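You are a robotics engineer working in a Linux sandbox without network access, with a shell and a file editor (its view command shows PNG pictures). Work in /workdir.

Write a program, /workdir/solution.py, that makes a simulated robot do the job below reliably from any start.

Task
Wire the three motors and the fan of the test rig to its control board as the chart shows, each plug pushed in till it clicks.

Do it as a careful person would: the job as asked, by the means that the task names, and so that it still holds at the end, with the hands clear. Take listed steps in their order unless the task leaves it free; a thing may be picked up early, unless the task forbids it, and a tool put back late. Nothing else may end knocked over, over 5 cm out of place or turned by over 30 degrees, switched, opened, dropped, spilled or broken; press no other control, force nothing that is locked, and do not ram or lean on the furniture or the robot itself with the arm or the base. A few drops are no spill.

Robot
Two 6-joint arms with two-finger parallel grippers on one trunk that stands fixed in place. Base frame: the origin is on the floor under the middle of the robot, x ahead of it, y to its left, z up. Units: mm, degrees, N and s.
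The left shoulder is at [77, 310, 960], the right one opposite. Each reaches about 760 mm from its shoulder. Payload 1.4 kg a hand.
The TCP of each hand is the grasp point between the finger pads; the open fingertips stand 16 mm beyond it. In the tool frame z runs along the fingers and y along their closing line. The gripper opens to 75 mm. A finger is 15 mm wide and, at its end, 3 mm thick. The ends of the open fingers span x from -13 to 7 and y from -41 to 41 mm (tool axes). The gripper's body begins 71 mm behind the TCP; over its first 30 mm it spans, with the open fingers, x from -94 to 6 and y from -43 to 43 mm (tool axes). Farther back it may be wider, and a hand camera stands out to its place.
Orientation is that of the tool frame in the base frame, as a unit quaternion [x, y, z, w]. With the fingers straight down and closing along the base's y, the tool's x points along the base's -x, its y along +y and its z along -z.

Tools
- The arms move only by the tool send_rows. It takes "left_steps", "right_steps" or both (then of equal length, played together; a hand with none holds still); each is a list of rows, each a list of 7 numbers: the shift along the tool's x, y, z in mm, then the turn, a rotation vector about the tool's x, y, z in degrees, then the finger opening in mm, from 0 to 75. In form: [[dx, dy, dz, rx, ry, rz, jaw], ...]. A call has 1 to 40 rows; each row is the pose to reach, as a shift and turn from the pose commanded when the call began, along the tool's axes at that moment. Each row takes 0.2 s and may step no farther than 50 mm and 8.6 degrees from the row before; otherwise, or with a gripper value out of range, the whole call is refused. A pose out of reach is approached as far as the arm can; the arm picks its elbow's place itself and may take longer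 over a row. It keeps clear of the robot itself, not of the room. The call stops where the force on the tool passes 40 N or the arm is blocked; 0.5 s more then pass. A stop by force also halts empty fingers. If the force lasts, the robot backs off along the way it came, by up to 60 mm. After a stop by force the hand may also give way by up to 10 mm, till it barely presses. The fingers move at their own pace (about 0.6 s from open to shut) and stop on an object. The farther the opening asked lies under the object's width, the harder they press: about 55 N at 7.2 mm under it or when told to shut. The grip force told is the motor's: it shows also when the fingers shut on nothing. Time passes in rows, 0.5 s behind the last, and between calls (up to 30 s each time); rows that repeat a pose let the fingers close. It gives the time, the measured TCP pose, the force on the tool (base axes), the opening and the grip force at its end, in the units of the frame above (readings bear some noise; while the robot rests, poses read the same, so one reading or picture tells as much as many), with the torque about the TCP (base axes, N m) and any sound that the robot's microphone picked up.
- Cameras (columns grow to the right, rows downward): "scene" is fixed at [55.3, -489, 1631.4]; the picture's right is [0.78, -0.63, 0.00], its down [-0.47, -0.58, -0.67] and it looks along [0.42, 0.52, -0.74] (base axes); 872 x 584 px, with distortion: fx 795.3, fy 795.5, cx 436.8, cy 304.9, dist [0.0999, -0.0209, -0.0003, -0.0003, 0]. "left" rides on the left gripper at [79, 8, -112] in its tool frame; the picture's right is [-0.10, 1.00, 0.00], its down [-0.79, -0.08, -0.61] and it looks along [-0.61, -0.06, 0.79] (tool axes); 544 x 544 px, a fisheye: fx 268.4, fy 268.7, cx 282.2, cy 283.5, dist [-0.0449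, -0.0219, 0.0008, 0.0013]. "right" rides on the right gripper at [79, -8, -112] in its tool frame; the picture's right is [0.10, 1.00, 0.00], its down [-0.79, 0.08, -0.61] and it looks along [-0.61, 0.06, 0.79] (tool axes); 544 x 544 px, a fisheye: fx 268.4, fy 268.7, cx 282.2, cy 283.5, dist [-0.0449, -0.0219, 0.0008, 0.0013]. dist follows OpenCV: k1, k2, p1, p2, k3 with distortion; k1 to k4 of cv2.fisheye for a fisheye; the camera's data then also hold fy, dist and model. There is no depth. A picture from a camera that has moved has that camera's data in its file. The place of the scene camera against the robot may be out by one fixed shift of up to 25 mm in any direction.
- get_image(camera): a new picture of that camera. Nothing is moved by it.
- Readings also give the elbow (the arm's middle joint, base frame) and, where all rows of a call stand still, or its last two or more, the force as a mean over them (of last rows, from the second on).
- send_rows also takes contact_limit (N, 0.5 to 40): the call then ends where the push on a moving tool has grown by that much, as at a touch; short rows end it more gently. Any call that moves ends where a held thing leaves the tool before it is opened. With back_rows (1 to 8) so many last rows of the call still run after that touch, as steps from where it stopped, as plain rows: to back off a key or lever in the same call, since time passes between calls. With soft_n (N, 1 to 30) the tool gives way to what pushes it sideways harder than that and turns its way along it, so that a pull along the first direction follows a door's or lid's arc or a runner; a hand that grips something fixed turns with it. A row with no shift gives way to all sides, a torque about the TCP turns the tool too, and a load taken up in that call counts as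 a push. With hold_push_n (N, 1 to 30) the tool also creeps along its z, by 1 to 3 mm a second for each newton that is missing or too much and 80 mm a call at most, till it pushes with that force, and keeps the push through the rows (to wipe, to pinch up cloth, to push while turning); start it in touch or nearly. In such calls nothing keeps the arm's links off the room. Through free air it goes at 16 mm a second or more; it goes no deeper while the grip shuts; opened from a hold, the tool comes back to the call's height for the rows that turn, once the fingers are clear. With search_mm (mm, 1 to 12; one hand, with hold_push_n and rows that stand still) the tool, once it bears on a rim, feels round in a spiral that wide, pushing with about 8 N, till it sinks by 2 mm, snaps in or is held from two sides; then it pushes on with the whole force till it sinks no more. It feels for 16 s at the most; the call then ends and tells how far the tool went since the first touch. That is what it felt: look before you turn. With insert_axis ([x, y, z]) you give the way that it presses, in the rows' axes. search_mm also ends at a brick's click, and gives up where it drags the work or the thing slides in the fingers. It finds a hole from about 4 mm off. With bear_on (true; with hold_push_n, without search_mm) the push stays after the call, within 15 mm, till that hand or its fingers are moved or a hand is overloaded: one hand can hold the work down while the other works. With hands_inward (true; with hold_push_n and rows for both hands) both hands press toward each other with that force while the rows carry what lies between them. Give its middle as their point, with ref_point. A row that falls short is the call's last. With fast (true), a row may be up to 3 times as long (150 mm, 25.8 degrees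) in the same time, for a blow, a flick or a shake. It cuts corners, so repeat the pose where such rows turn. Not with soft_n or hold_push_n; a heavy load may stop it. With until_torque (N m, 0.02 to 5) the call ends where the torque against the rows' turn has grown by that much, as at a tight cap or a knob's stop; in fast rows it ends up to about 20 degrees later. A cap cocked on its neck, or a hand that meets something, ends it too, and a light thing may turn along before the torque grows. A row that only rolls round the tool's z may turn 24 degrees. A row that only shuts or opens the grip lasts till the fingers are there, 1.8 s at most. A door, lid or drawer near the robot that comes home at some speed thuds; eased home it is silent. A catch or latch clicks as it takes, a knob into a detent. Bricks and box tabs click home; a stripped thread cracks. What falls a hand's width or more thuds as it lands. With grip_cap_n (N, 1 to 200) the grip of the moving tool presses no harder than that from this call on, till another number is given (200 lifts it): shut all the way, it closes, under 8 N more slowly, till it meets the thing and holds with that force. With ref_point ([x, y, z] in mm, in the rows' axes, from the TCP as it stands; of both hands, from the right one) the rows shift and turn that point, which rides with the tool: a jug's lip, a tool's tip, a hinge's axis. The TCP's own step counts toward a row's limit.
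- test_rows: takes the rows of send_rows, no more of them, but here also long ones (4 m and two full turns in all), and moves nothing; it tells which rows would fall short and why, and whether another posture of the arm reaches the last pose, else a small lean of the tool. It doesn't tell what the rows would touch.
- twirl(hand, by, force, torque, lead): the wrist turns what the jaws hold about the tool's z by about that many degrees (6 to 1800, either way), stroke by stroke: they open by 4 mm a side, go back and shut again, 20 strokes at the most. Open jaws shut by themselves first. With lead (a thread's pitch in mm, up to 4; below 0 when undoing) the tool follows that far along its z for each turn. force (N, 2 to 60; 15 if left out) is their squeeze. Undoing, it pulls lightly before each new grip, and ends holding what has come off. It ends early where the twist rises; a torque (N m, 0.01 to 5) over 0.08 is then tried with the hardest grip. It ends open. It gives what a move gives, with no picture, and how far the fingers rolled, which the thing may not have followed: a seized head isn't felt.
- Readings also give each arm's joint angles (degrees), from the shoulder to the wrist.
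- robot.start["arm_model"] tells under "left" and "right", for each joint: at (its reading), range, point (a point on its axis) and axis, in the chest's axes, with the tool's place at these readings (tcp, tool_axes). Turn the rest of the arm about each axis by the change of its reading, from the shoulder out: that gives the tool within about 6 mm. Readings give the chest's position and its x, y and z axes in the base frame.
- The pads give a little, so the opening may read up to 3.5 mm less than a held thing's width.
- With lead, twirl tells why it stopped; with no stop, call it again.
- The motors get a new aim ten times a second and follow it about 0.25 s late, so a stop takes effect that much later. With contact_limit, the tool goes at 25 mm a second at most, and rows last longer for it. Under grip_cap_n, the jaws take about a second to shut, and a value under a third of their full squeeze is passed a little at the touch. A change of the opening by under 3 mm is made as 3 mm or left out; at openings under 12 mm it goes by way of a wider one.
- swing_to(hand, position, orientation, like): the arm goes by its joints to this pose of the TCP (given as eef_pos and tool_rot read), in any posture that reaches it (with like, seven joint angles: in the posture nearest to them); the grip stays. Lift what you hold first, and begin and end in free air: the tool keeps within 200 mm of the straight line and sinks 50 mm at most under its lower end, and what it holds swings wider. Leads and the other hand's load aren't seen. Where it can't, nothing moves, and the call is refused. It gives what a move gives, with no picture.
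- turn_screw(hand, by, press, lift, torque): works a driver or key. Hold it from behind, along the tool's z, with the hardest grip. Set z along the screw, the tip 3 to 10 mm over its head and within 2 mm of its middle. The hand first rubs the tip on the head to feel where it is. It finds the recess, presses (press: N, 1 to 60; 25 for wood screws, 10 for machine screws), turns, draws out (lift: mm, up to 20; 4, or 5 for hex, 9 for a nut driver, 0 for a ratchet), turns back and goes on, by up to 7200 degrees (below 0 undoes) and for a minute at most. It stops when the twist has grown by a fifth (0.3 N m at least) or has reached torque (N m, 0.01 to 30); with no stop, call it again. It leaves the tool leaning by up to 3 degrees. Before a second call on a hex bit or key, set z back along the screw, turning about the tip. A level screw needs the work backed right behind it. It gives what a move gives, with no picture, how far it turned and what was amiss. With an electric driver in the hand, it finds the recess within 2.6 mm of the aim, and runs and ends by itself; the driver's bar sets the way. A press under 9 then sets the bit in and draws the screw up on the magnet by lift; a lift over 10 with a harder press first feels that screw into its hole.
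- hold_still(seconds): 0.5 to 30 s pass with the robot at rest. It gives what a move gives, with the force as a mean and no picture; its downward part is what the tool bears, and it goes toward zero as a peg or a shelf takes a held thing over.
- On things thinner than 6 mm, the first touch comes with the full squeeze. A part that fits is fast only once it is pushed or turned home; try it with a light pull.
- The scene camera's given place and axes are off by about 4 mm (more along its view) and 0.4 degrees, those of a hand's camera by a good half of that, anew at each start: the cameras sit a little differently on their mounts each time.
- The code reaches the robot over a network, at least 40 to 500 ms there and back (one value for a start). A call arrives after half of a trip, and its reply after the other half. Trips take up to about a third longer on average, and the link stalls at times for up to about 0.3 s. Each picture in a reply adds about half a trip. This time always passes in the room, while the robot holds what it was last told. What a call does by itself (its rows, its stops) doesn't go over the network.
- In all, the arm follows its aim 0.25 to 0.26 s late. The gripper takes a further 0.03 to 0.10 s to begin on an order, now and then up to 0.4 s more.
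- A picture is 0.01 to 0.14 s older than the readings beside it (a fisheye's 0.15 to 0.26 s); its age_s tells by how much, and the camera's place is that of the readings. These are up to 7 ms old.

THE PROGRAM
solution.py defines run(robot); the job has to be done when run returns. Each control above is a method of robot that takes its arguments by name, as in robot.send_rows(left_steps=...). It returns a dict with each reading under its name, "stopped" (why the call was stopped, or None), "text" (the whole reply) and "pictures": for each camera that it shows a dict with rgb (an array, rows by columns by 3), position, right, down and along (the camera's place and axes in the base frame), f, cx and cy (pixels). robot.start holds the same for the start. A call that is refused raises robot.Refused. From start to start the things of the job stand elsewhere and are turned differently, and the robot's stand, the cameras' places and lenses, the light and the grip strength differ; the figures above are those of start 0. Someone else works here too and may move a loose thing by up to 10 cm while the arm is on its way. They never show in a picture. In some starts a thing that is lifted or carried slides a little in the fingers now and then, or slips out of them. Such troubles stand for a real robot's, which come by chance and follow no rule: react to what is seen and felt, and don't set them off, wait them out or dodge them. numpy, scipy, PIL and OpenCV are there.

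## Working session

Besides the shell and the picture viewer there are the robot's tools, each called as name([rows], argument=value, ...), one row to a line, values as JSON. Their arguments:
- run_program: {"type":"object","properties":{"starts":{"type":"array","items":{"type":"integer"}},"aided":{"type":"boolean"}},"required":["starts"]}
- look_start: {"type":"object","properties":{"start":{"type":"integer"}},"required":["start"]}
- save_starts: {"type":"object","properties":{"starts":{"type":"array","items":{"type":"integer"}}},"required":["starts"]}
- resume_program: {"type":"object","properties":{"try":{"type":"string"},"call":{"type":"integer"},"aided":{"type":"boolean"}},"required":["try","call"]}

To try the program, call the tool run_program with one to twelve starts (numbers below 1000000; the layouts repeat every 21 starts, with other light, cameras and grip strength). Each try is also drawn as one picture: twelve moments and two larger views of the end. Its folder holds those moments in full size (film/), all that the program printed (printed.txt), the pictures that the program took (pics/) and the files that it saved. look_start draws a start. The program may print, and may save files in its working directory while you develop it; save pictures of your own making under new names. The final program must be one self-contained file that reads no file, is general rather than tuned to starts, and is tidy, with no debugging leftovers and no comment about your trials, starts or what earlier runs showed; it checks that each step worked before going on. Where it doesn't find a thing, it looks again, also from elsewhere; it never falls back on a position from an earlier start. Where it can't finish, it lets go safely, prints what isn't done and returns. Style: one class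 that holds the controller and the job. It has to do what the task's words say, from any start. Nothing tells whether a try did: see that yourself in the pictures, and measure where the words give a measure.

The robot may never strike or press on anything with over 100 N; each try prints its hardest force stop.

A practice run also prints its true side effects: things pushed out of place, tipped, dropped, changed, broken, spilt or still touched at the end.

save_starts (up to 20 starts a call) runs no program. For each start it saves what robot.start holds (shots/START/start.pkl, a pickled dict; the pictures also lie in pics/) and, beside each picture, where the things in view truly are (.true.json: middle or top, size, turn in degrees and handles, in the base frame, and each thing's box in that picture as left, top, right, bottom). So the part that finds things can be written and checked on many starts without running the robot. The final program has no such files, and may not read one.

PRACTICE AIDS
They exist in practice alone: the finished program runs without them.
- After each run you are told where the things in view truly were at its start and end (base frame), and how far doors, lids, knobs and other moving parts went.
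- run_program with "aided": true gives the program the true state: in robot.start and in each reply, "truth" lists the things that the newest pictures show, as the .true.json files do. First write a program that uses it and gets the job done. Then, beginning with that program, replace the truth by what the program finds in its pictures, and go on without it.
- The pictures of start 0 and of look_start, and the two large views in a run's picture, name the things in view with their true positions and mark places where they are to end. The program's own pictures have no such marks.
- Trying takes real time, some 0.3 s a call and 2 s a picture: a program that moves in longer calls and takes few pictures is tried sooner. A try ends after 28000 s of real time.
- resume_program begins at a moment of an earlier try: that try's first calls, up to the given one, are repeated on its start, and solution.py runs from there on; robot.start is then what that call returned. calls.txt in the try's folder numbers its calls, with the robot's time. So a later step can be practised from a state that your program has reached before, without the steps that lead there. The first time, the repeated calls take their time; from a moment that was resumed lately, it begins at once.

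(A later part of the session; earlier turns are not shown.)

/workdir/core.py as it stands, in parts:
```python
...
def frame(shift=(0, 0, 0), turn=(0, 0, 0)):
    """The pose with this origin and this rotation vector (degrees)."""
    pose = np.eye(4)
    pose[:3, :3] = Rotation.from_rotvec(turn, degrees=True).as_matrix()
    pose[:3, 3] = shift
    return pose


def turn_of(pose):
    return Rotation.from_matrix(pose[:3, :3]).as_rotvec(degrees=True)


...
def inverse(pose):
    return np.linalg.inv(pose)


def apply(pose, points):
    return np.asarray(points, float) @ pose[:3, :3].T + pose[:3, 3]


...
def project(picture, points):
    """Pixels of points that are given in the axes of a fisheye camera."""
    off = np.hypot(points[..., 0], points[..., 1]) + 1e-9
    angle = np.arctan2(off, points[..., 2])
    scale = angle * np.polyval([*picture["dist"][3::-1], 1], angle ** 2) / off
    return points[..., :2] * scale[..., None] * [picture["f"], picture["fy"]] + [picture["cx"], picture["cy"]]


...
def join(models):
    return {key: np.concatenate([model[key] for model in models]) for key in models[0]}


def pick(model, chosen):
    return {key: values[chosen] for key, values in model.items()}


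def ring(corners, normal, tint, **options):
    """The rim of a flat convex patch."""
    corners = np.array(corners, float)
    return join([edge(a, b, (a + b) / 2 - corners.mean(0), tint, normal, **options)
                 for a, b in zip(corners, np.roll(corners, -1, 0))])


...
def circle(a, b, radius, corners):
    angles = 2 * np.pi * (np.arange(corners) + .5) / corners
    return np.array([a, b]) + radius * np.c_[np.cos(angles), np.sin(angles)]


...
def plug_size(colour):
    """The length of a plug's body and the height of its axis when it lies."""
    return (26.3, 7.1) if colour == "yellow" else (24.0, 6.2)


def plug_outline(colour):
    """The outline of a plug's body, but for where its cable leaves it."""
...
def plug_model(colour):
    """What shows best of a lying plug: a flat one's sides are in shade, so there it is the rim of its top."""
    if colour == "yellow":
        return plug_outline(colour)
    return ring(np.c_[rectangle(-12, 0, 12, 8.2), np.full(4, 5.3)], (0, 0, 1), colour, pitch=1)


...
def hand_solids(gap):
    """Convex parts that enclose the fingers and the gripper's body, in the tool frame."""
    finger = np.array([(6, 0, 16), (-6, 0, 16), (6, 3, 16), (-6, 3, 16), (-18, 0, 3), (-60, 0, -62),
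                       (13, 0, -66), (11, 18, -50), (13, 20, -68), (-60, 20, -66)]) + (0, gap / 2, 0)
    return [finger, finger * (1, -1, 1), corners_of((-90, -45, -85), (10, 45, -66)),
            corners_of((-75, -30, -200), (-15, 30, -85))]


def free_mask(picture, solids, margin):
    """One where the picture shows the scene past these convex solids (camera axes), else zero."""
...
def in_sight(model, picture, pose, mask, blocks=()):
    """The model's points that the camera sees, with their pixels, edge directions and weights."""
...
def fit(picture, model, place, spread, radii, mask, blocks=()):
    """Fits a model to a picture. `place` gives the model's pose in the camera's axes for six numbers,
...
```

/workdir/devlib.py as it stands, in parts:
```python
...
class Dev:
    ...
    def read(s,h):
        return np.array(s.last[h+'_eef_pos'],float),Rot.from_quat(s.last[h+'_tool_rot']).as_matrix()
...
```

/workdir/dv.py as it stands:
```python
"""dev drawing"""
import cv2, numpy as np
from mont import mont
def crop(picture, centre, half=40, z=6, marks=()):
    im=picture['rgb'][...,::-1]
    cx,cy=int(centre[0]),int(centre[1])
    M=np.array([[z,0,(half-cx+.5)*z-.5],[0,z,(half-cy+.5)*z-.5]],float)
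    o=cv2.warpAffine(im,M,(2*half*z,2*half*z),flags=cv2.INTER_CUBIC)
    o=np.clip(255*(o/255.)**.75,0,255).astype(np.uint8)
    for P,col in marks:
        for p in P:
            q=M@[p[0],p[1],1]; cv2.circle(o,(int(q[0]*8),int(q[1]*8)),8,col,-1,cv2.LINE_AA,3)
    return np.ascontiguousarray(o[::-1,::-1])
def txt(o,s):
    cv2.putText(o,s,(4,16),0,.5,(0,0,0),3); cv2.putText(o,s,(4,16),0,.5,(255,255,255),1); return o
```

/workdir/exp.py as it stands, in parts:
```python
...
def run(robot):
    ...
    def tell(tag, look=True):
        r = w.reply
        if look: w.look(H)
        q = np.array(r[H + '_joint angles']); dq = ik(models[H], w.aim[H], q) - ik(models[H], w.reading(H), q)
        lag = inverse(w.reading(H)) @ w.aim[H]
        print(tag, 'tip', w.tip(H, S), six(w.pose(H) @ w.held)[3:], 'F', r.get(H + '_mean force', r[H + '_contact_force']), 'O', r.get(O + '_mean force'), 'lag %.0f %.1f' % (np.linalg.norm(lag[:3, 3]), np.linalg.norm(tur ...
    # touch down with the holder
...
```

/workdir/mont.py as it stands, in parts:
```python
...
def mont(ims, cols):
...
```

```bash
cd /workdir && cut -c1-200 runs/015_start2/printed.txt | sed 's/O \[[^]]*\]//'
```

```text
6 tip [1.4 0.2 1.7] [-0.1 -0.9  0.1] F [-4.81, 0.19, -0.6]  lag 51 9.8 [ 0.4 -0.4 -2.  -7.3 -0.9  0.2] [477.1, 345.0, 785.1]  None
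1.0 16 tip [ 3.8 -0.2  0.2] [-0.2 -1.2 -0. ] F [-12.98, 0.48, 12.5]  lag 33 6.9 [ 0.7  2.7 -1.4 -8.  -1.1  0.3] [479.4, 344.6, 783.4]  None
1.0 22 tip [4.  0.1 1.6] [-0.3 -1.5  0. ] F [-19.87, 0.68, 20.18]  lag 45 9.8 [  1.1   3.6  -1.7 -11.4  -1.4   0.2] [480.3, 344.8, 783.1]  None
1.0 24 tip [4.2 0.1 1.6] [-0.2 -1.6  0.1] F [-22.67, 1.03, 22.75]  lag 49 10.7 [  1.1   3.9  -1.9 -12.4  -1.7   0.2] [480.5, 344.7, 783.0]  None
1.0 26 tip [ 4.4 -0.1  1.6] [-0.  -1.6 -0.1] F [-23.02, 1.24, 22.57]  lag 53 11.6 [  1.1   4.2  -2.  -13.5  -2.    0.4] [480.7, 344.6, 783.0]  None
1.0 28 tip [4.2 0.2 1.5] [-0.  -1.6 -0. ] F [-24.9, 1.55, 24.84]  lag 58 12.7 [  1.2   4.6  -2.2 -14.7  -2.4   0.2] [480.9, 344.6, 783.0]  None
1.0 30 tip [8.1 0.1 1.5] [-0.  -2.2 -0. ] F [-23.92, 0.72, 23.68]  lag 58 12.9 [  1.3   4.5  -2.1 -14.9  -2.3   0.3] [484.8, 344.3, 782.6]  snap
1.0 32 tip [8.3 0.2 1.4] [-0.2 -2.4  0.1] F [-26.68, 0.81, 26.07]  lag 62 13.8 [  1.4   4.8  -2.3 -15.9  -2.4   0.2] [485.0, 344.3, 782.4]  None
rest tip [8.1 0.2 1.5] [-0.1 -2.1  0.1] F [2.55, -0.07, -1.41]  lag 6 1.5 [ 0.1 -0.4  0.1  1.8  0.3  0. ] [482.0, 346.2, 783.5]  None
0.8 16 tip [10.3 -1.6  1.7] [-0.2 -2.5 -0.3] F [-12.38, 0.36, 8.73]  lag 48 10.0 [ 0.7  1.2 -1.7 -9.4 -1.3  0.2] [484.1, 344.6, 783.5]  None
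0.8 22 tip [8.1 0.2 1.5] [-0.  -2.2  0.1] F [-17.24, 0.92, 12.54]  lag 67 14.4 [  0.9   1.8  -2.3 -13.7  -2.3   0.2] [485.2, 344.5, 783.5]  None
0.8 24 tip [8.4 0.2 1.4] [-0.2 -2.3  0.2] F [-20.01, 0.66, 14.99]  lag 74 15.8 [  1.    2.   -2.6 -14.9  -2.4   0.1] [485.4, 344.5, 783.4]  None
0.8 26 tip [8.7 0.2 1.6] [-0.2 -2.4  0.3] F [-21.29, 0.68, 15.84]  lag 81 17.2 [  1.1   2.3  -2.9 -16.2  -2.7  -0. ] [485.7, 344.5, 783.5]  None
0.8 28 tip [8.2 0.2 1.5] [-0.3 -2.3  0.3] F [-21.99, 0.32, 16.05]  lag 87 18.7 [  1.3   2.5  -3.  -17.7  -2.8  -0. ] [485.9, 344.5, 783.6]  None
0.8 30 tip [8.6 0.1 1.5] [-0.3 -2.5  0.4] F [-25.26, 1.22, 20.18]  lag 93 20.0 [  1.4   2.7  -3.4 -18.8  -3.   -0.2] [486.3, 344.4, 783.5]  None
0.8 32 tip [27.2 -1.9  3.1] [ 0.1 -6.7 -1. ] F [-19.43, 1.2, 13.4]  lag 85 17.2 [  1.2   1.1  -3.4 -14.6  -2.4   0.6] [504.2, 342.3, 782.8]  None
rest tip [7.8 0.2 2.5] [ 0.5 -4.   0.7] F [7.74, 0.26, -6.82]  lag 16 3.4 [-0.1 -1.4  0.6  4.2  0.2  0. ] [491.6, 345.9, 783.4]  None
0.6 16 tip [10.9 -2.   3.6] [ 0.5 -4.9  0.1] F [-7.29, 0.94, 0.49]  lag 61 11.6 [ 0.5 -0.6 -2.3 -8.5 -1.8  0.4] [494.5, 343.9, 784.0]  None
0.6 22 tip [7.8 0.2 2.5] [ 0.2 -4.5  0.5] F [-13.3, 1.69, 4.89]  lag 88 17.2 [  0.9  -0.3  -3.3 -13.4  -2.2   0.5] [495.6, 343.8, 784.2]  None
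0.6 24 tip [8.2 0.1 2.6] [ 0.1 -4.5  0.6] F [-14.4, 1.39, 4.58]  lag 97 19.2 [  1.   -0.2  -3.5 -15.2  -2.4   0.4] [496.0, 343.7, 784.3]  None
0.6 26 tip [8.5 0.1 2.6] [ 0.2 -4.7  0.6] F [-15.43, 2.03, 5.35]  lag 107 21.1 [  1.1  -0.2  -3.9 -16.7  -2.8   0.3] [496.3, 343.6, 784.3]  None
0.6 28 tip [8.  0.2 2.6] [ 0.4 -5.7  0.9] F [-9.68, 2.92, -1.92]  lag 112 21.8 [  0.9  -0.7  -3.9 -16.9  -3.1   0.4] [502.5, 342.4, 784.2]  None
rest tip [8.  0.2 2.5] [ 0.4 -3.9  0.6] F [7.25, -0.3, -6.53]  lag 16 3.3 [-0.2 -1.4  0.8  3.9  0.1 -0. ] [492.0, 345.7, 783.5]  None
```

```bash
cd /workdir && cat > e1.py <<'EOF'
def EXPERIMENT(v):
    to, tell, w = v['to'], v['tell'], v['w']
    G = (0, 0, 0)
    v['base']['right'] = frame((0, 0, 30)) @ v['base']['right']
    to((6, 0, 0), G)
    for f in (16, 18, 19, 20, 21, 22, 23, 24, 25, 26, 27, 28, 29, 30):
        ok = to((f, 0, -DOWN(f)), G); tell('%d' % f, look=False)
        if not ok or w.reply.get('heard') or w.reply['left_eef_pos'][0] > 495: break
    to((0, 0, 0), (0, 0, 0))
DOWN = lambda f: .8 * f
EOF
sed -i "s/'O', r.get(O + '_mean force'), 'lag %.0f %.1f' % (np.linalg.norm(lag\[:3, 3\]), np.linalg.norm(turn_of(lag))), dq\[\[0, 1, 3, 4, 5, 6\]\], /'%.1f' % dq[4], r[H + '_ft_torque'], /" exp.py
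cat core.py job.py dev.py exp.py e1.py > solution.py
```

```text
(no output)
```

resume_program(try="011_start2", call=166)

```text
start 2: the program ran to its end; ended at 186 s after 11 calls; force stops 0; side effects: green motor lead a is still touched; picture: runs/016_start2/film.png
truly, at the start (base frame, mm): green lead middle [336.0, 339.0, 757.0]; green plug middle [434.0, 386.0, 760.0], turned -92.0 degrees; green plug middle [431.0, 287.0, 760.0], turned -92.0 degrees; red lead middle [332.0, 184.0, 757.0]; red plug middle [430.0, 232.0, 760.0], turned -92.0 degrees; red plug middle [427.0, 132.0, 760.0], turned -92.0 degrees; blue lead middle [328.0, 30.0, 757.0]; blue plug middle [426.0, 77.0, 760.0], turned -92.0 degrees; blue plug middle [423.0, -23.0, 760.0], turned -92.0 degrees; fan lead middle [361.0, -156.0, 756.0]; yellow plug middle [421.0, -98.0, 761.0], turned -92.0 degrees; test rig middle [413.0, 102.0, 782.0], turned -92.0 degrees; wiring chart middle [705.0, 83.0, 873.0], turned -90.0 degrees
truly, at the end (base frame, mm): green lead middle [375.0, 322.0, 760.0]; green plug middle [493.0, 345.0, 776.0], turned -92.0 degrees; green plug middle [445.0, 274.0, 760.0], turned -86.0 degrees; red lead middle [393.0, 209.0, 764.0]; red plug middle [491.0, 250.0, 776.0], turned -92.0 degrees; red plug middle [488.0, 163.0, 776.0], turned -91.0 degrees; blue lead middle [328.0, 30.0, 757.0]; blue plug middle [426.0, 77.0, 760.0], turned -92.0 degrees; blue plug middle [423.0, -23.0, 760.0], turned -91.0 degrees; fan lead middle [361.0, -156.0, 756.0]; yellow plug middle [421.0, -98.0, 761.0], turned -92.0 degrees; test rig middle [414.0, 102.0, 782.0], turned -92.0 degrees; wiring chart middle [705.0, 83.0, 873.0], turned -90.0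 degrees
16 tip [ 4.  -0.2  0.7] [-0.2 -1.2  0.1] F [-14.63, 1.2, 13.15] -10.5 [-0.04, -0.21, 0.0] [479.6, 344.7, 783.9]  None
18 tip [ 5.2 -0.1  0.8] [-0.3 -1.3 -0.1] F [-14.46, 0.4, 10.57] -12.0 [-0.01, -0.13, -0.01] [480.8, 344.9, 784.0]  None
19 tip [ 5.4 -0.2  0.7] [-0.2 -1.3  0.1] F [-17.56, 1.48, 13.17] -12.6 [-0.04, -0.21, -0.01] [481.0, 344.7, 783.9]  None
20 tip [ 5.6 -0.2  0.7] [-0.2 -1.3  0.1] F [-17.98, 1.07, 14.12] -13.4 [-0.01, -0.2, -0.02] [481.2, 344.7, 783.9]  None
21 tip [ 5.7 -0.1  0.7] [-0.1 -1.3  0.1] F [-18.15, 1.06, 14.08] -14.1 [0.0, -0.19, 0.01] [481.3, 344.7, 783.9]  None
22 tip [ 6.1 -0.3  0.7] [-0.1 -1.7 -0. ] F [-20.13, 1.3, 15.95] -14.2 [-0.01, -0.2, 0.0] [481.6, 344.6, 783.7]  None
23 tip [ 6.2 -0.3  0.8] [-0.1 -1.7 -0. ] F [-19.96, 0.64, 14.84] -14.9 [0.01, -0.16, 0.02] [481.7, 344.6, 783.8]  None
24 tip [ 9.7 -0.2  1.1] [-0.1 -2.4 -0. ] F [-17.92, 0.39, 12.82] -14.7 [0.03, 0.02, 0.08] [485.1, 344.5, 783.7]  snap
```

```bash
cd /workdir && sed -i 's/^DOWN = .*/DOWN = lambda f: .6 * f/' e1.py && cat core.py job.py dev.py exp.py e1.py > solution.py
```

```text
(no output)
```

resume_program(try="011_start2", call=166)

```text
start 2: the program ran to its end; ended at 191 s after 14 calls; force stops 0; side effects: green motor lead a is still touched; picture: runs/017_start2/film.png
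truly, at the start (base frame, mm): green lead middle [336.0, 339.0, 757.0]; green plug middle [434.0, 386.0, 760.0], turned -92.0 degrees; green plug middle [431.0, 287.0, 760.0], turned -92.0 degrees; red lead middle [332.0, 184.0, 757.0]; red plug middle [430.0, 232.0, 760.0], turned -92.0 degrees; red plug middle [427.0, 132.0, 760.0], turned -92.0 degrees; blue lead middle [328.0, 30.0, 757.0]; blue plug middle [426.0, 77.0, 760.0], turned -92.0 degrees; blue plug middle [423.0, -23.0, 760.0], turned -92.0 degrees; fan lead middle [361.0, -156.0, 756.0]; yellow plug middle [421.0, -98.0, 761.0], turned -92.0 degrees; test rig middle [413.0, 102.0, 782.0], turned -92.0 degrees; wiring chart middle [705.0, 83.0, 873.0], turned -90.0 degrees
truly, at the end (base frame, mm): green lead middle [387.0, 324.0, 759.0]; green plug middle [504.0, 344.0, 775.0], turned -92.0 degrees; green plug middle [459.0, 272.0, 760.0], turned -90.0 degrees; red lead middle [403.0, 210.0, 764.0]; red plug middle [502.0, 249.0, 776.0], turned -93.0 degrees; red plug middle [498.0, 161.0, 776.0], turned -92.0 degrees; blue lead middle [334.0, 32.0, 757.0]; blue plug middle [433.0, 77.0, 760.0], turned -93.0 degrees; blue plug middle [428.0, -23.0, 760.0], turned -93.0 degrees; fan lead middle [363.0, -155.0, 756.0]; yellow plug middle [424.0, -98.0, 761.0], turned -93.0 degrees; test rig middle [422.0, 103.0, 782.0], turned -93.0 degrees; wiring chart middle [705.0, 83.0, 873.0], turned -90.0 degrees
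16 tip [ 5.2 -0.3  1.4] [-0.3 -1.3 -0.1] F [-12.85, 0.93, 6.36] -13.0 [-0.02, -0.02, 0.01] [480.8, 344.7, 784.6]  None
18 tip [ 5.6 -0.3  1.4] [-0.2 -1.3 -0.2] F [-15.85, 1.05, 8.65] -14.8 [0.02, -0.08, -0.01] [481.2, 344.7, 784.6]  None
19 tip [ 5.9 -0.2  1.3] [-0.2 -1.5 -0. ] F [-17.24, 1.2, 10.73] -15.2 [-0.02, -0.08, -0.03] [481.5, 344.7, 784.4]  None
20 tip [ 6.1 -0.2  1.4] [-0.2 -1.5 -0. ] F [-17.8, 1.31, 10.56] -16.1 [-0.04, -0.08, 0.0] [481.7, 344.7, 784.5]  None
21 tip [ 6.4 -0.2  1.4] [-0.2 -1.7 -0. ] F [-18.97, 1.76, 12.11] -16.7 [-0.03, -0.1, 0.03] [481.9, 344.7, 784.4]  None
22 tip [ 6.6 -0.1  1.7] [-0.1 -1.7 -0. ] F [-19.7, 1.89, 11.61] -17.6 [0.01, -0.06, 0.01] [482.1, 344.7, 784.7]  None
23 tip [ 6.8 -0.   1.8] [-0.1 -1.8 -0. ] F [-19.69, 1.11, 10.91] -18.4 [0.01, -0.08, 0.02] [482.3, 344.8, 784.7]  None
24 tip [ 7.1 -0.1  1.8] [-0.3 -1.8  0. ] F [-20.72, 1.87, 11.49] -19.3 [0.01, -0.04, 0.03] [482.6, 344.8, 784.7]  None
25 tip [18.4 -1.1  2.3] [ 0.  -4.4 -0.4] F [-15.44, 1.46, 5.01] -16.3 [-0.09, 0.01, 0.01] [493.5, 343.5, 783.8]  None
26 tip [18.7 -1.2  2.4] [ 0.  -4.4 -0.4] F [-17.08, 1.68, 6.75] -17.3 [-0.02, 0.06, 0.0] [493.8, 343.4, 783.9]  None
27 tip [26.7 -2.2  3. ] [ 0.3 -5.9 -0.7] F [-10.57, 1.83, -1.22] -16.3 [-0.08, 0.28, -0.01] [501.5, 342.2, 783.7]  None
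```

```bash
cd /workdir && ls runs/011_start2/pics | head -5; cat mont.py; cat > lg.py <<'EOF'
import pickle, numpy as np, cv2, glob
exec(open('/workdir/core.py').read())
from dv import crop, txt
from mont import mont
np.set_printoptions(suppress=True, linewidth=200, precision=1)
def six(p): return np.r_[p[:3, 3], turn_of(p)]
def load(folder):
    L = pickle.load(open('/workdir/runs/%s/log.pkl' % folder, 'rb'))
    looks = {e['n']: e for e in L['log']}
    gets = [n for n, k, kw, r in L['replies'] if k == 'get_image']
    files = sorted(f for f in glob.glob('/workdir/runs/%s/pics/*.png' % folder) if not f.split('/')[-1].startswith('000'))
    for e in looks.values():
        e['file'] = '/workdir/runs/%s/pics/%03d_%s.png' % (folder, e['n'], e['hand'])
    return looks, L['replies']
def pic(e):
    p = dict(e['picture']); p['rgb'] = cv2.imread(e['file'])[..., ::-1].copy(); return p
EOF
python - <<'EOF'
exec(open('/workdir/lg.py').read())
ims=[]
for f,ns in (('011_start2',(18,21,23,27,33,59,146,152,272,280)),('011_start9',(23,95))):
    looks,_=load(f)
    for n in ns:
        e=looks[n]; p=pic(e)
        held=e['held'] if e['held'] is not None else looks[21]['held']
        P=inverse(e['mount'])@held
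        part=in_sight(plug_outline(e['colour']),p,P,np.ones((544,544),np.float32))
        c=project(p,apply(P,(-12,0,0)))
        ims.append(txt(crop(p,c,40,5,[(part['pixel'][::2],(0,255,255))]),'%s %d'%(f,n)))
cv2.imwrite('/workdir/view/a.png',np.vstack([np.hstack(ims[i:i+4]) for i in range(0,12,4)]))
EOF
```

```text
000_left.json
000_left.png
000_right.json
000_right.png
000_scene.json
import cv2, numpy as np, sys
def mont(ims, cols):
    h=max(i.shape[0] for i in ims); w=max(i.shape[1] for i in ims)
    rows=(len(ims)+cols-1)//cols
    M=np.zeros((rows*h,cols*w,3),np.uint8)
    for k,i in enumerate(ims):
        if i.ndim==2: i=np.dstack([i]*3)
        M[(k//cols)*h:(k//cols)*h+i.shape[0],(k%cols)*w:(k%cols)*w+i.shape[1]]=i
    return M[ WARN:0@0.255] global loadsave.cpp:275 findDecoder imread_('/workdir/runs/011_start2/pics/021_left.png'): can't open/read file: check file path/integrity
Traceback (most recent call last):
  File "<stdin>", line 6, in <module>
  File "<string>", line 16, in pic
TypeError: 'NoneType' object is not subscriptable
```

View /workdir/view/a.png

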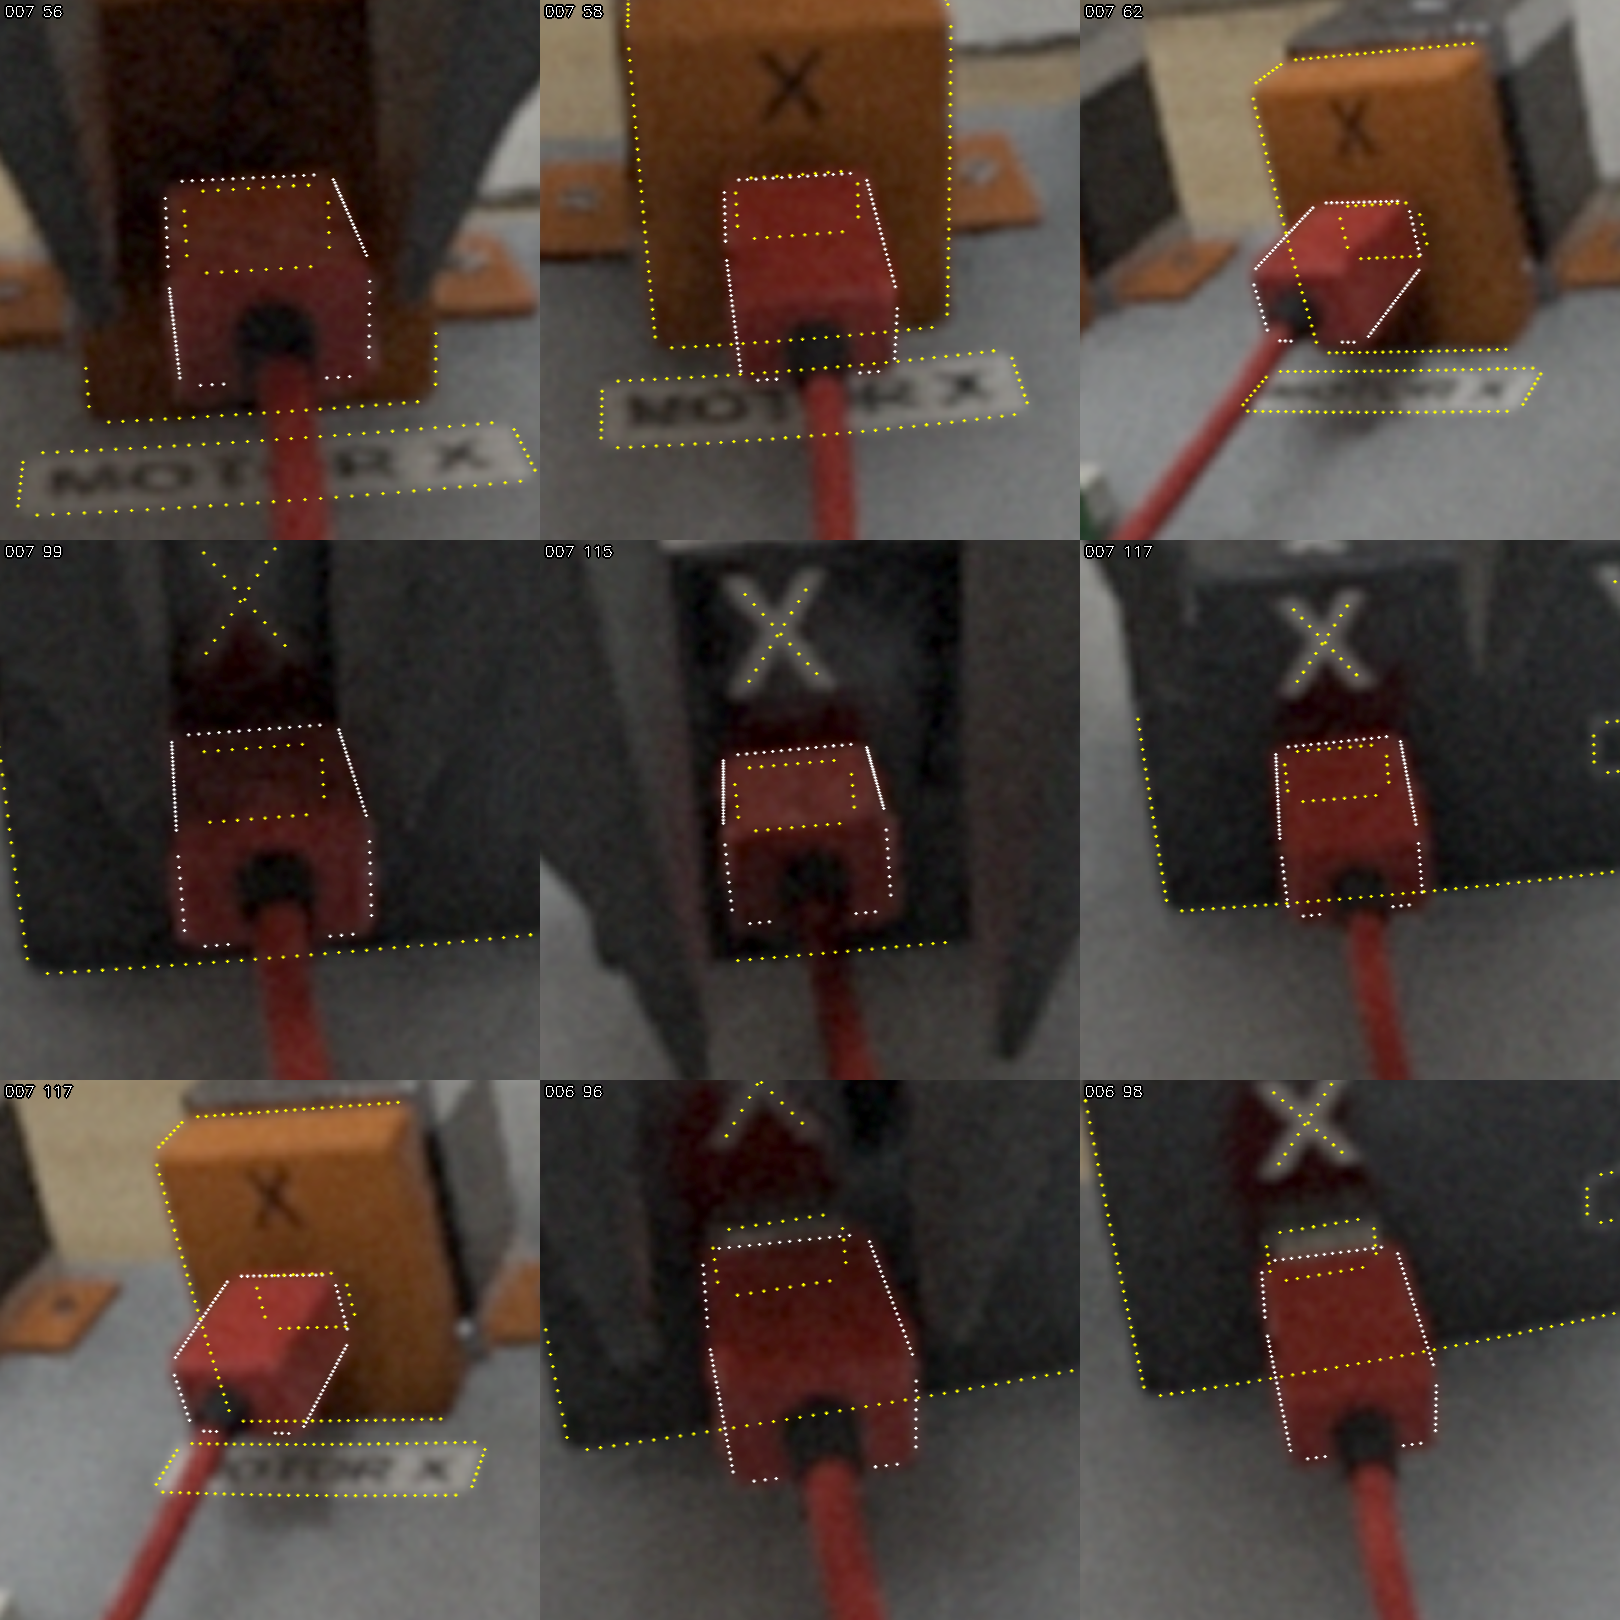

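```bash
cd /workdir && ls runs/011_start2/pics | grep png | sed -n 1,22p | tr '\n' ' '; head -24 runs/011_start2/calls.txt | cut -c1-100; python - <<'EOF'
exec(open('/workdir/lg.py').read())
looks,R=load('011_start2'); print(list(looks)[:20])
EOF
```

```text
000_left.png 000_right.png 000_scene.png 003_left.png 004_right.png 007_left.png 009_left.png 011_left.png 013_left.png 016_left.png 018_left.png 020_left.png 023_left.png 026_left.png 028_left.png 030_left.png 033_left.png 035_left.png 037_left.png 040_left.png 042_left.png 045_right.png 1 1.2 s send_rows
2 3.0 s send_rows
3 3.0 s get_image
4 4.5 s get_image
5 6.6 s send_rows
6 6.7 s get_image
7 8.3 s send_rows
8 8.3 s get_image
9 9.7 s send_rows
10 9.8 s get_image
11 10.9 s send_rows
12 11.0 s get_image
13 12.0 s send_rows
14 12.1 s get_image
15 13.1 s send_rows
16 13.2 s get_image
17 14.6 s send_rows
18 14.7 s get_image
19 15.7 s send_rows
20 16.7 s send_rows
21 16.8 s get_image
22 17.8 s send_rows
23 17.9 s get_image
24 19.7 s send_rows
[3, 4, 6, 8, 10, 12, 14, 16, 18, 21, 23, 25, 27, 29, 31, 33, 35, 37, 39, 41]
```

```bash
cd /workdir && python - <<'EOF'
s=open('lg.py').read()
s=s.replace("""e['file'] = '/workdir/runs/%s/pics/%03d_%s.png' % (folder, e['n'], e['hand'])""","""e['file'] = files[gets.index(e['n'])] if e['n'] in gets and gets.index(e['n']) < len(files) else None""")
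s=s.replace("""files = sorted(f for f in glob.glob('/workdir/runs/%s/pics/*.png' % folder) if not f.split('/')[-1].startswith('000'))""","""files = sorted((f for f in glob.glob('/workdir/runs/%s/pics/*.png' % folder) if not f.split('/')[-1].startswith('000')), key=lambda f: int(f.split('/')[-1].split('_')[0]))""")
open('lg.py','w').write(s)
EOF
python - <<'EOF'
exec(open('/workdir/lg.py').read())
ims=[]
for f,ns in (('011_start2',(18,21,23,27,33,59,146,152,272,280)),('011_start9',(23,95))):
    looks,R=load(f); print(len(looks), len(glob.glob('/workdir/runs/%s/pics/*.png'%f)))
    for n in ns:
        e=looks[n]; p=pic(e)
        held=e['held'] if e['held'] is not None else looks[21]['held']
        P=inverse(e['mount'])@held
        part=in_sight(plug_outline(e['colour']),p,P,np.ones((544,544),np.float32))
        c=project(p,apply(P,(-12,0,0)))
        ims.append(txt(crop(p,c,40,5,[(part['pixel'][::2],(0,255,255))]),'%s %d'%(f,n)))
cv2.imwrite('/workdir/view/a.png',np.vstack([np.hstack(ims[i:i+4]) for i in range(0,12,4)]))
EOF
```

```text
149 152
58 61
```

View /workdir/view/a.png

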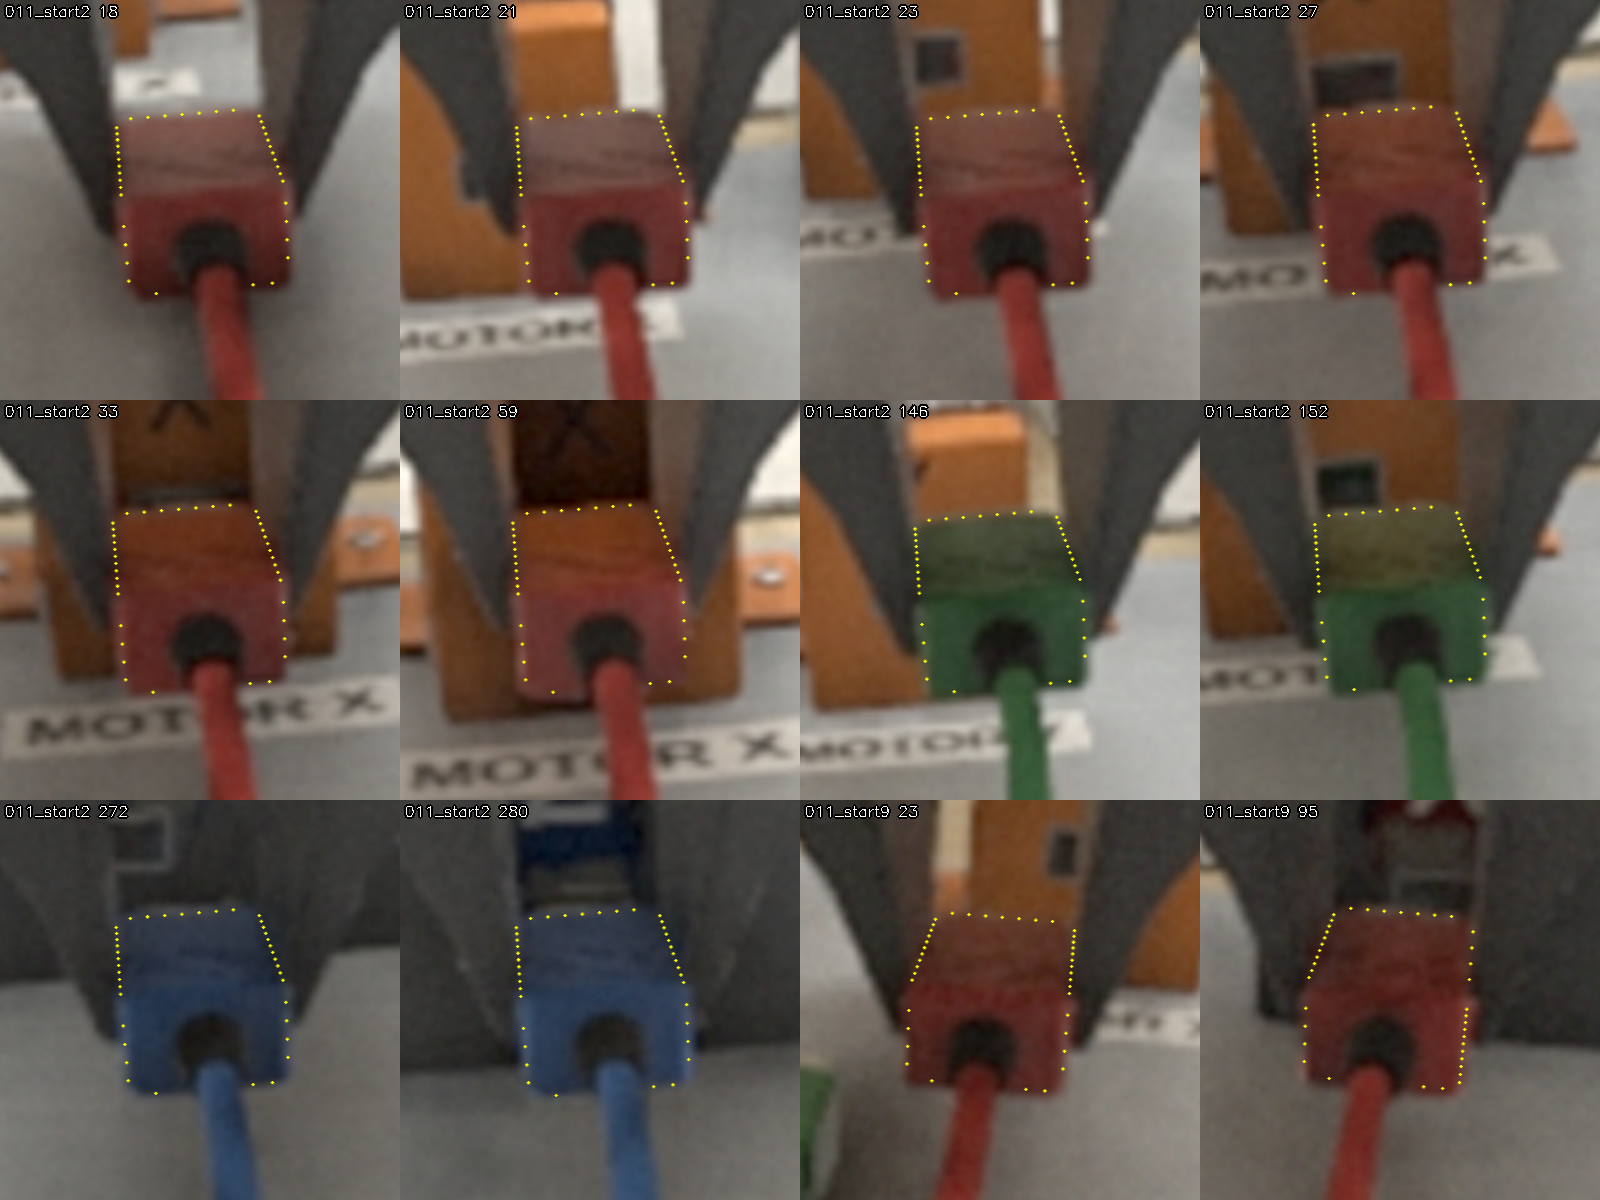

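```bash
cd /workdir && cat > off6.py <<'EOF'
exec(open('/workdir/lg.py').read())
def relief(colour, r):
    rim = np.c_[np.full(12, -plug_size(colour)[0]), circle(0, 0, r, 12)]
    part = ring(rim, (-1, 0, 0), colour, pitch=1, trim=.2)
    part['out'] = -part['out']
    return pick(part, part['at'][:, 2] > 0)
def chroma(p):
    q = dict(p); im = cv2.GaussianBlur(p['rgb'].astype(np.float32), (0, 0), .5)
    q['rgb'] = im / (im.mean(2, keepdims=True) + 25) * 110; return q
def mask_of(e, p):
    return free_mask(p, [apply(inverse(e['mount']), s) for s in hand_solids(e['gap'])], 2)
body = frame((-12, 0, 0))
ims = []
for f, ns, y in (('011_start2', (8, 10, 12, 14, 16), 130), ('011_start2', (133, 135, 137, 139, 141), 285), ('011_start2', (257, 259, 261, 263, 265), -25), ('011_start9', (8, 10, 12, 14, 16), 130), ('011_start2', (331+3, 338, 340, 342), -200)):
    looks, R = load(f)
    for n in ns:
        if n not in looks: continue
        e = looks[n]; p = pic(e); c = e['colour']; out = []
        g = frame((21.3, y, plug_size(c)[1]))
        for name, m, q in (('rim', plug_model(c), p), ('sil', plug_outline(c), p), ('silc', plug_outline(c), chroma(p)), ('s+r', join([plug_outline(c), relief(c, 3.2)]), p), ('s+rc', join([plug_outline(c), relief(c, 3.2)]), chroma(p))):
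            st, sh, _ = fit(q, m, lambda x: e['seen'] @ g @ body @ frame(x[:3], x[3:]) @ inverse(body), (3, 3, .1, .2, .2, 5), (5, 3, 2, 2), mask_of(e, p))
            out.append('%s %5.1f %4.1f %4.1f %.2f' % (name, st[0], st[1], st[5], sh))
        print(n, c[:3], ' | '.join(out))
        if n in (10, 14, 135, 263, 340, 342):
            part = in_sight(join([plug_outline(c), relief(c, 3.2)]), p, e['seen'] @ g, np.ones((544, 544), np.float32))
            ims.append(txt(crop(p, project(p, apply(e['seen'] @ g, (-12, 0, 0))), 33, 6, [(part['pixel'][::2], (0, 255, 255))]), '%s %d' % (f, n)))
cv2.imwrite('/workdir/view/a.png', mont(ims, 4))
EOF
python off6.py
```

```text
8 red rim   0.5  0.2 -0.3 0.84 | sil   0.6  0.2 -0.1 0.98 | silc   0.3  0.2  0.1 1.00 | s+r   0.5  0.2 -0.0 0.98 | s+rc   0.2  0.2  0.1 1.00
10 red rim   0.7  0.2 -0.1 0.79 | sil   0.8  0.1  1.1 0.95 | silc   0.2  0.2  0.2 1.00 | s+r   0.6  0.1  1.0 1.00 | s+rc   0.1  0.2  0.3 1.00
12 red rim   1.8  0.2 -0.1 0.73 | sil   1.2  0.1  1.9 0.77 | silc   0.5  0.3  0.3 1.00 | s+r   0.3  0.1  1.6 0.82 | s+rc   0.4  0.3  0.4 1.00
14 red rim   1.7  0.3  0.4 0.61 | sil   1.5  0.2  2.4 0.78 | silc   0.5  0.3 -0.3 0.94 | s+r   1.0  0.2  2.1 0.84 | s+rc   0.4  0.3 -0.3 0.91
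16 red rim   1.8  0.0  1.9 0.56 | sil   1.6  0.2  0.4 0.80 | silc   0.8  0.2  0.2 0.94 | s+r   1.4  0.2  0.6 0.85 | s+rc   0.7  0.2  0.2 0.88
133 gre rim  -0.2 -0.6 -0.3 0.83 | sil  -0.1 -0.6  0.2 1.00 | silc  -0.4 -0.5  0.5 1.00 | s+r  -0.2 -0.6  0.2 1.00 | s+rc  -0.4 -0.5  0.5 0.95
135 gre rim   0.2 -0.4  1.2 0.88 | sil   0.2 -0.5  0.6 1.00 | silc  -0.2 -0.4 -0.1 1.00 | s+r   0.1 -0.5  0.7 1.00 | s+rc  -0.3 -0.5 -0.3 0.98
137 gre rim  -0.1 -0.1  0.5 0.67 | sil  -0.2 -0.0  0.1 0.93 | silc  -0.8 -0.0  0.4 0.98 | s+r  -0.4 -0.0  0.3 0.93 | s+rc  -0.8 -0.0  0.5 0.93
139 gre rim  -0.2 -0.1  1.1 0.67 | sil  -0.3 -0.1  1.1 0.87 | silc  -1.0 -0.2 -0.6 0.93 | s+r  -0.4 -0.0  1.4 0.88 | s+rc  -1.1 -0.2 -0.6 0.90
141 gre rim  -0.4 -0.0  0.3 0.66 | sil  -0.6 -0.0  0.1 1.00 | silc  -1.1 -0.1 -0.5 0.97 | s+r  -0.7 -0.1  0.3 0.98 | s+rc  -1.2 -0.1 -0.3 0.97
257 blu rim   0.4  0.3 -0.1 0.70 | sil   0.3  0.2  0.9 0.98 | silc  -0.1  0.3  0.3 1.00 | s+r   0.2  0.2  0.9 0.96 | s+rc  -0.2  0.3  0.4 0.96
259 blu rim   0.1  0.3 -0.2 0.71 | sil   0.0  0.2  1.6 0.90 | silc  -0.4  0.3 -0.1 0.97 | s+r  -0.1  0.2  1.6 0.89 | s+rc  -0.5  0.3 -0.1 0.96
261 blu rim  -0.5  0.3  0.0 0.63 | sil  -0.6  0.1  1.1 0.93 | silc  -0.8  0.2 -0.1 0.98 | s+r  -0.6  0.1  1.1 0.94 | s+rc  -0.9  0.2 -0.1 0.97
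263 blu rim  -0.5  0.0 -0.0 0.67 | sil  -0.7  0.0 -0.1 1.00 | silc  -0.9  0.0 -0.1 1.00 | s+r  -0.7  0.0 -0.0 0.98 | s+rc  -0.9  0.0  0.0 0.98
265 blu rim  -0.2  0.1 -0.2 0.59 | sil  -0.3  0.1  0.2 0.93 | silc  -0.7  0.0  0.0 0.97 | s+r  -0.4  0.1  0.4 0.92 | s+rc  -0.8  0.0  0.1 0.97
8 red rim   0.1  0.1  0.2 0.85 | sil   0.2  0.2 -0.8 0.97 | silc  -0.2  0.2 -0.2 1.00 | s+r  -0.1  0.2 -0.7 0.98 | s+rc  -0.3  0.2 -0.2 0.94
10 red rim   0.6 -0.0 -0.0 0.73 | sil   0.4 -0.0 -0.9 0.98 | silc  -0.2 -0.0  0.0 1.00 | s+r   0.0 -0.0 -0.1 1.00 | s+rc  -0.3 -0.0  0.1 0.97
12 red rim   0.9 -0.2  0.5 0.62 | sil   0.6 -0.2  0.5 0.76 | silc  -0.3 -0.2  0.2 0.95 | s+r   0.1 -0.2  0.1 0.89 | s+rc  -0.4 -0.2  0.2 0.95
14 red rim   1.2 -0.1  0.9 0.57 | sil   0.7 -0.0  0.3 0.90 | silc   0.2 -0.1  0.0 0.93 | s+r   0.3 -0.0  0.2 0.92 | s+rc   0.1 -0.1  0.1 0.94
16 red rim   0.9 -0.3  0.8 0.66 | sil   0.6 -0.3 -1.3 0.86 | silc  -0.1 -0.3 -0.2 1.00 | s+r   0.4 -0.3 -1.1 0.90 | s+rc  -0.2 -0.3 -0.2 0.98
338 yel rim   0.8  0.2  0.0 0.91 | sil   0.8  0.2  0.0 0.91 | silc   1.0  0.3  0.0 0.92 | s+r   1.0  0.2  0.1 0.83 | s+rc   0.7  0.3  0.1 0.89
340 yel rim   0.5  0.4 -0.7 0.91 | sil   0.5  0.4 -0.7 0.91 | silc   0.4  0.3 -0.2 0.84 | s+r   0.6  0.4 -0.7 0.86 | s+rc   0.5  0.3 -0.2 0.85
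342 yel rim   0.8  0.2 -1.5 0.79 | sil   0.8  0.2 -1.5 0.79 | silc   1.6  0.2 -0.6 0.88 | s+r   1.7  0.1 -0.8 0.68 | s+rc   0.8  0.2 -0.6 0.90
```

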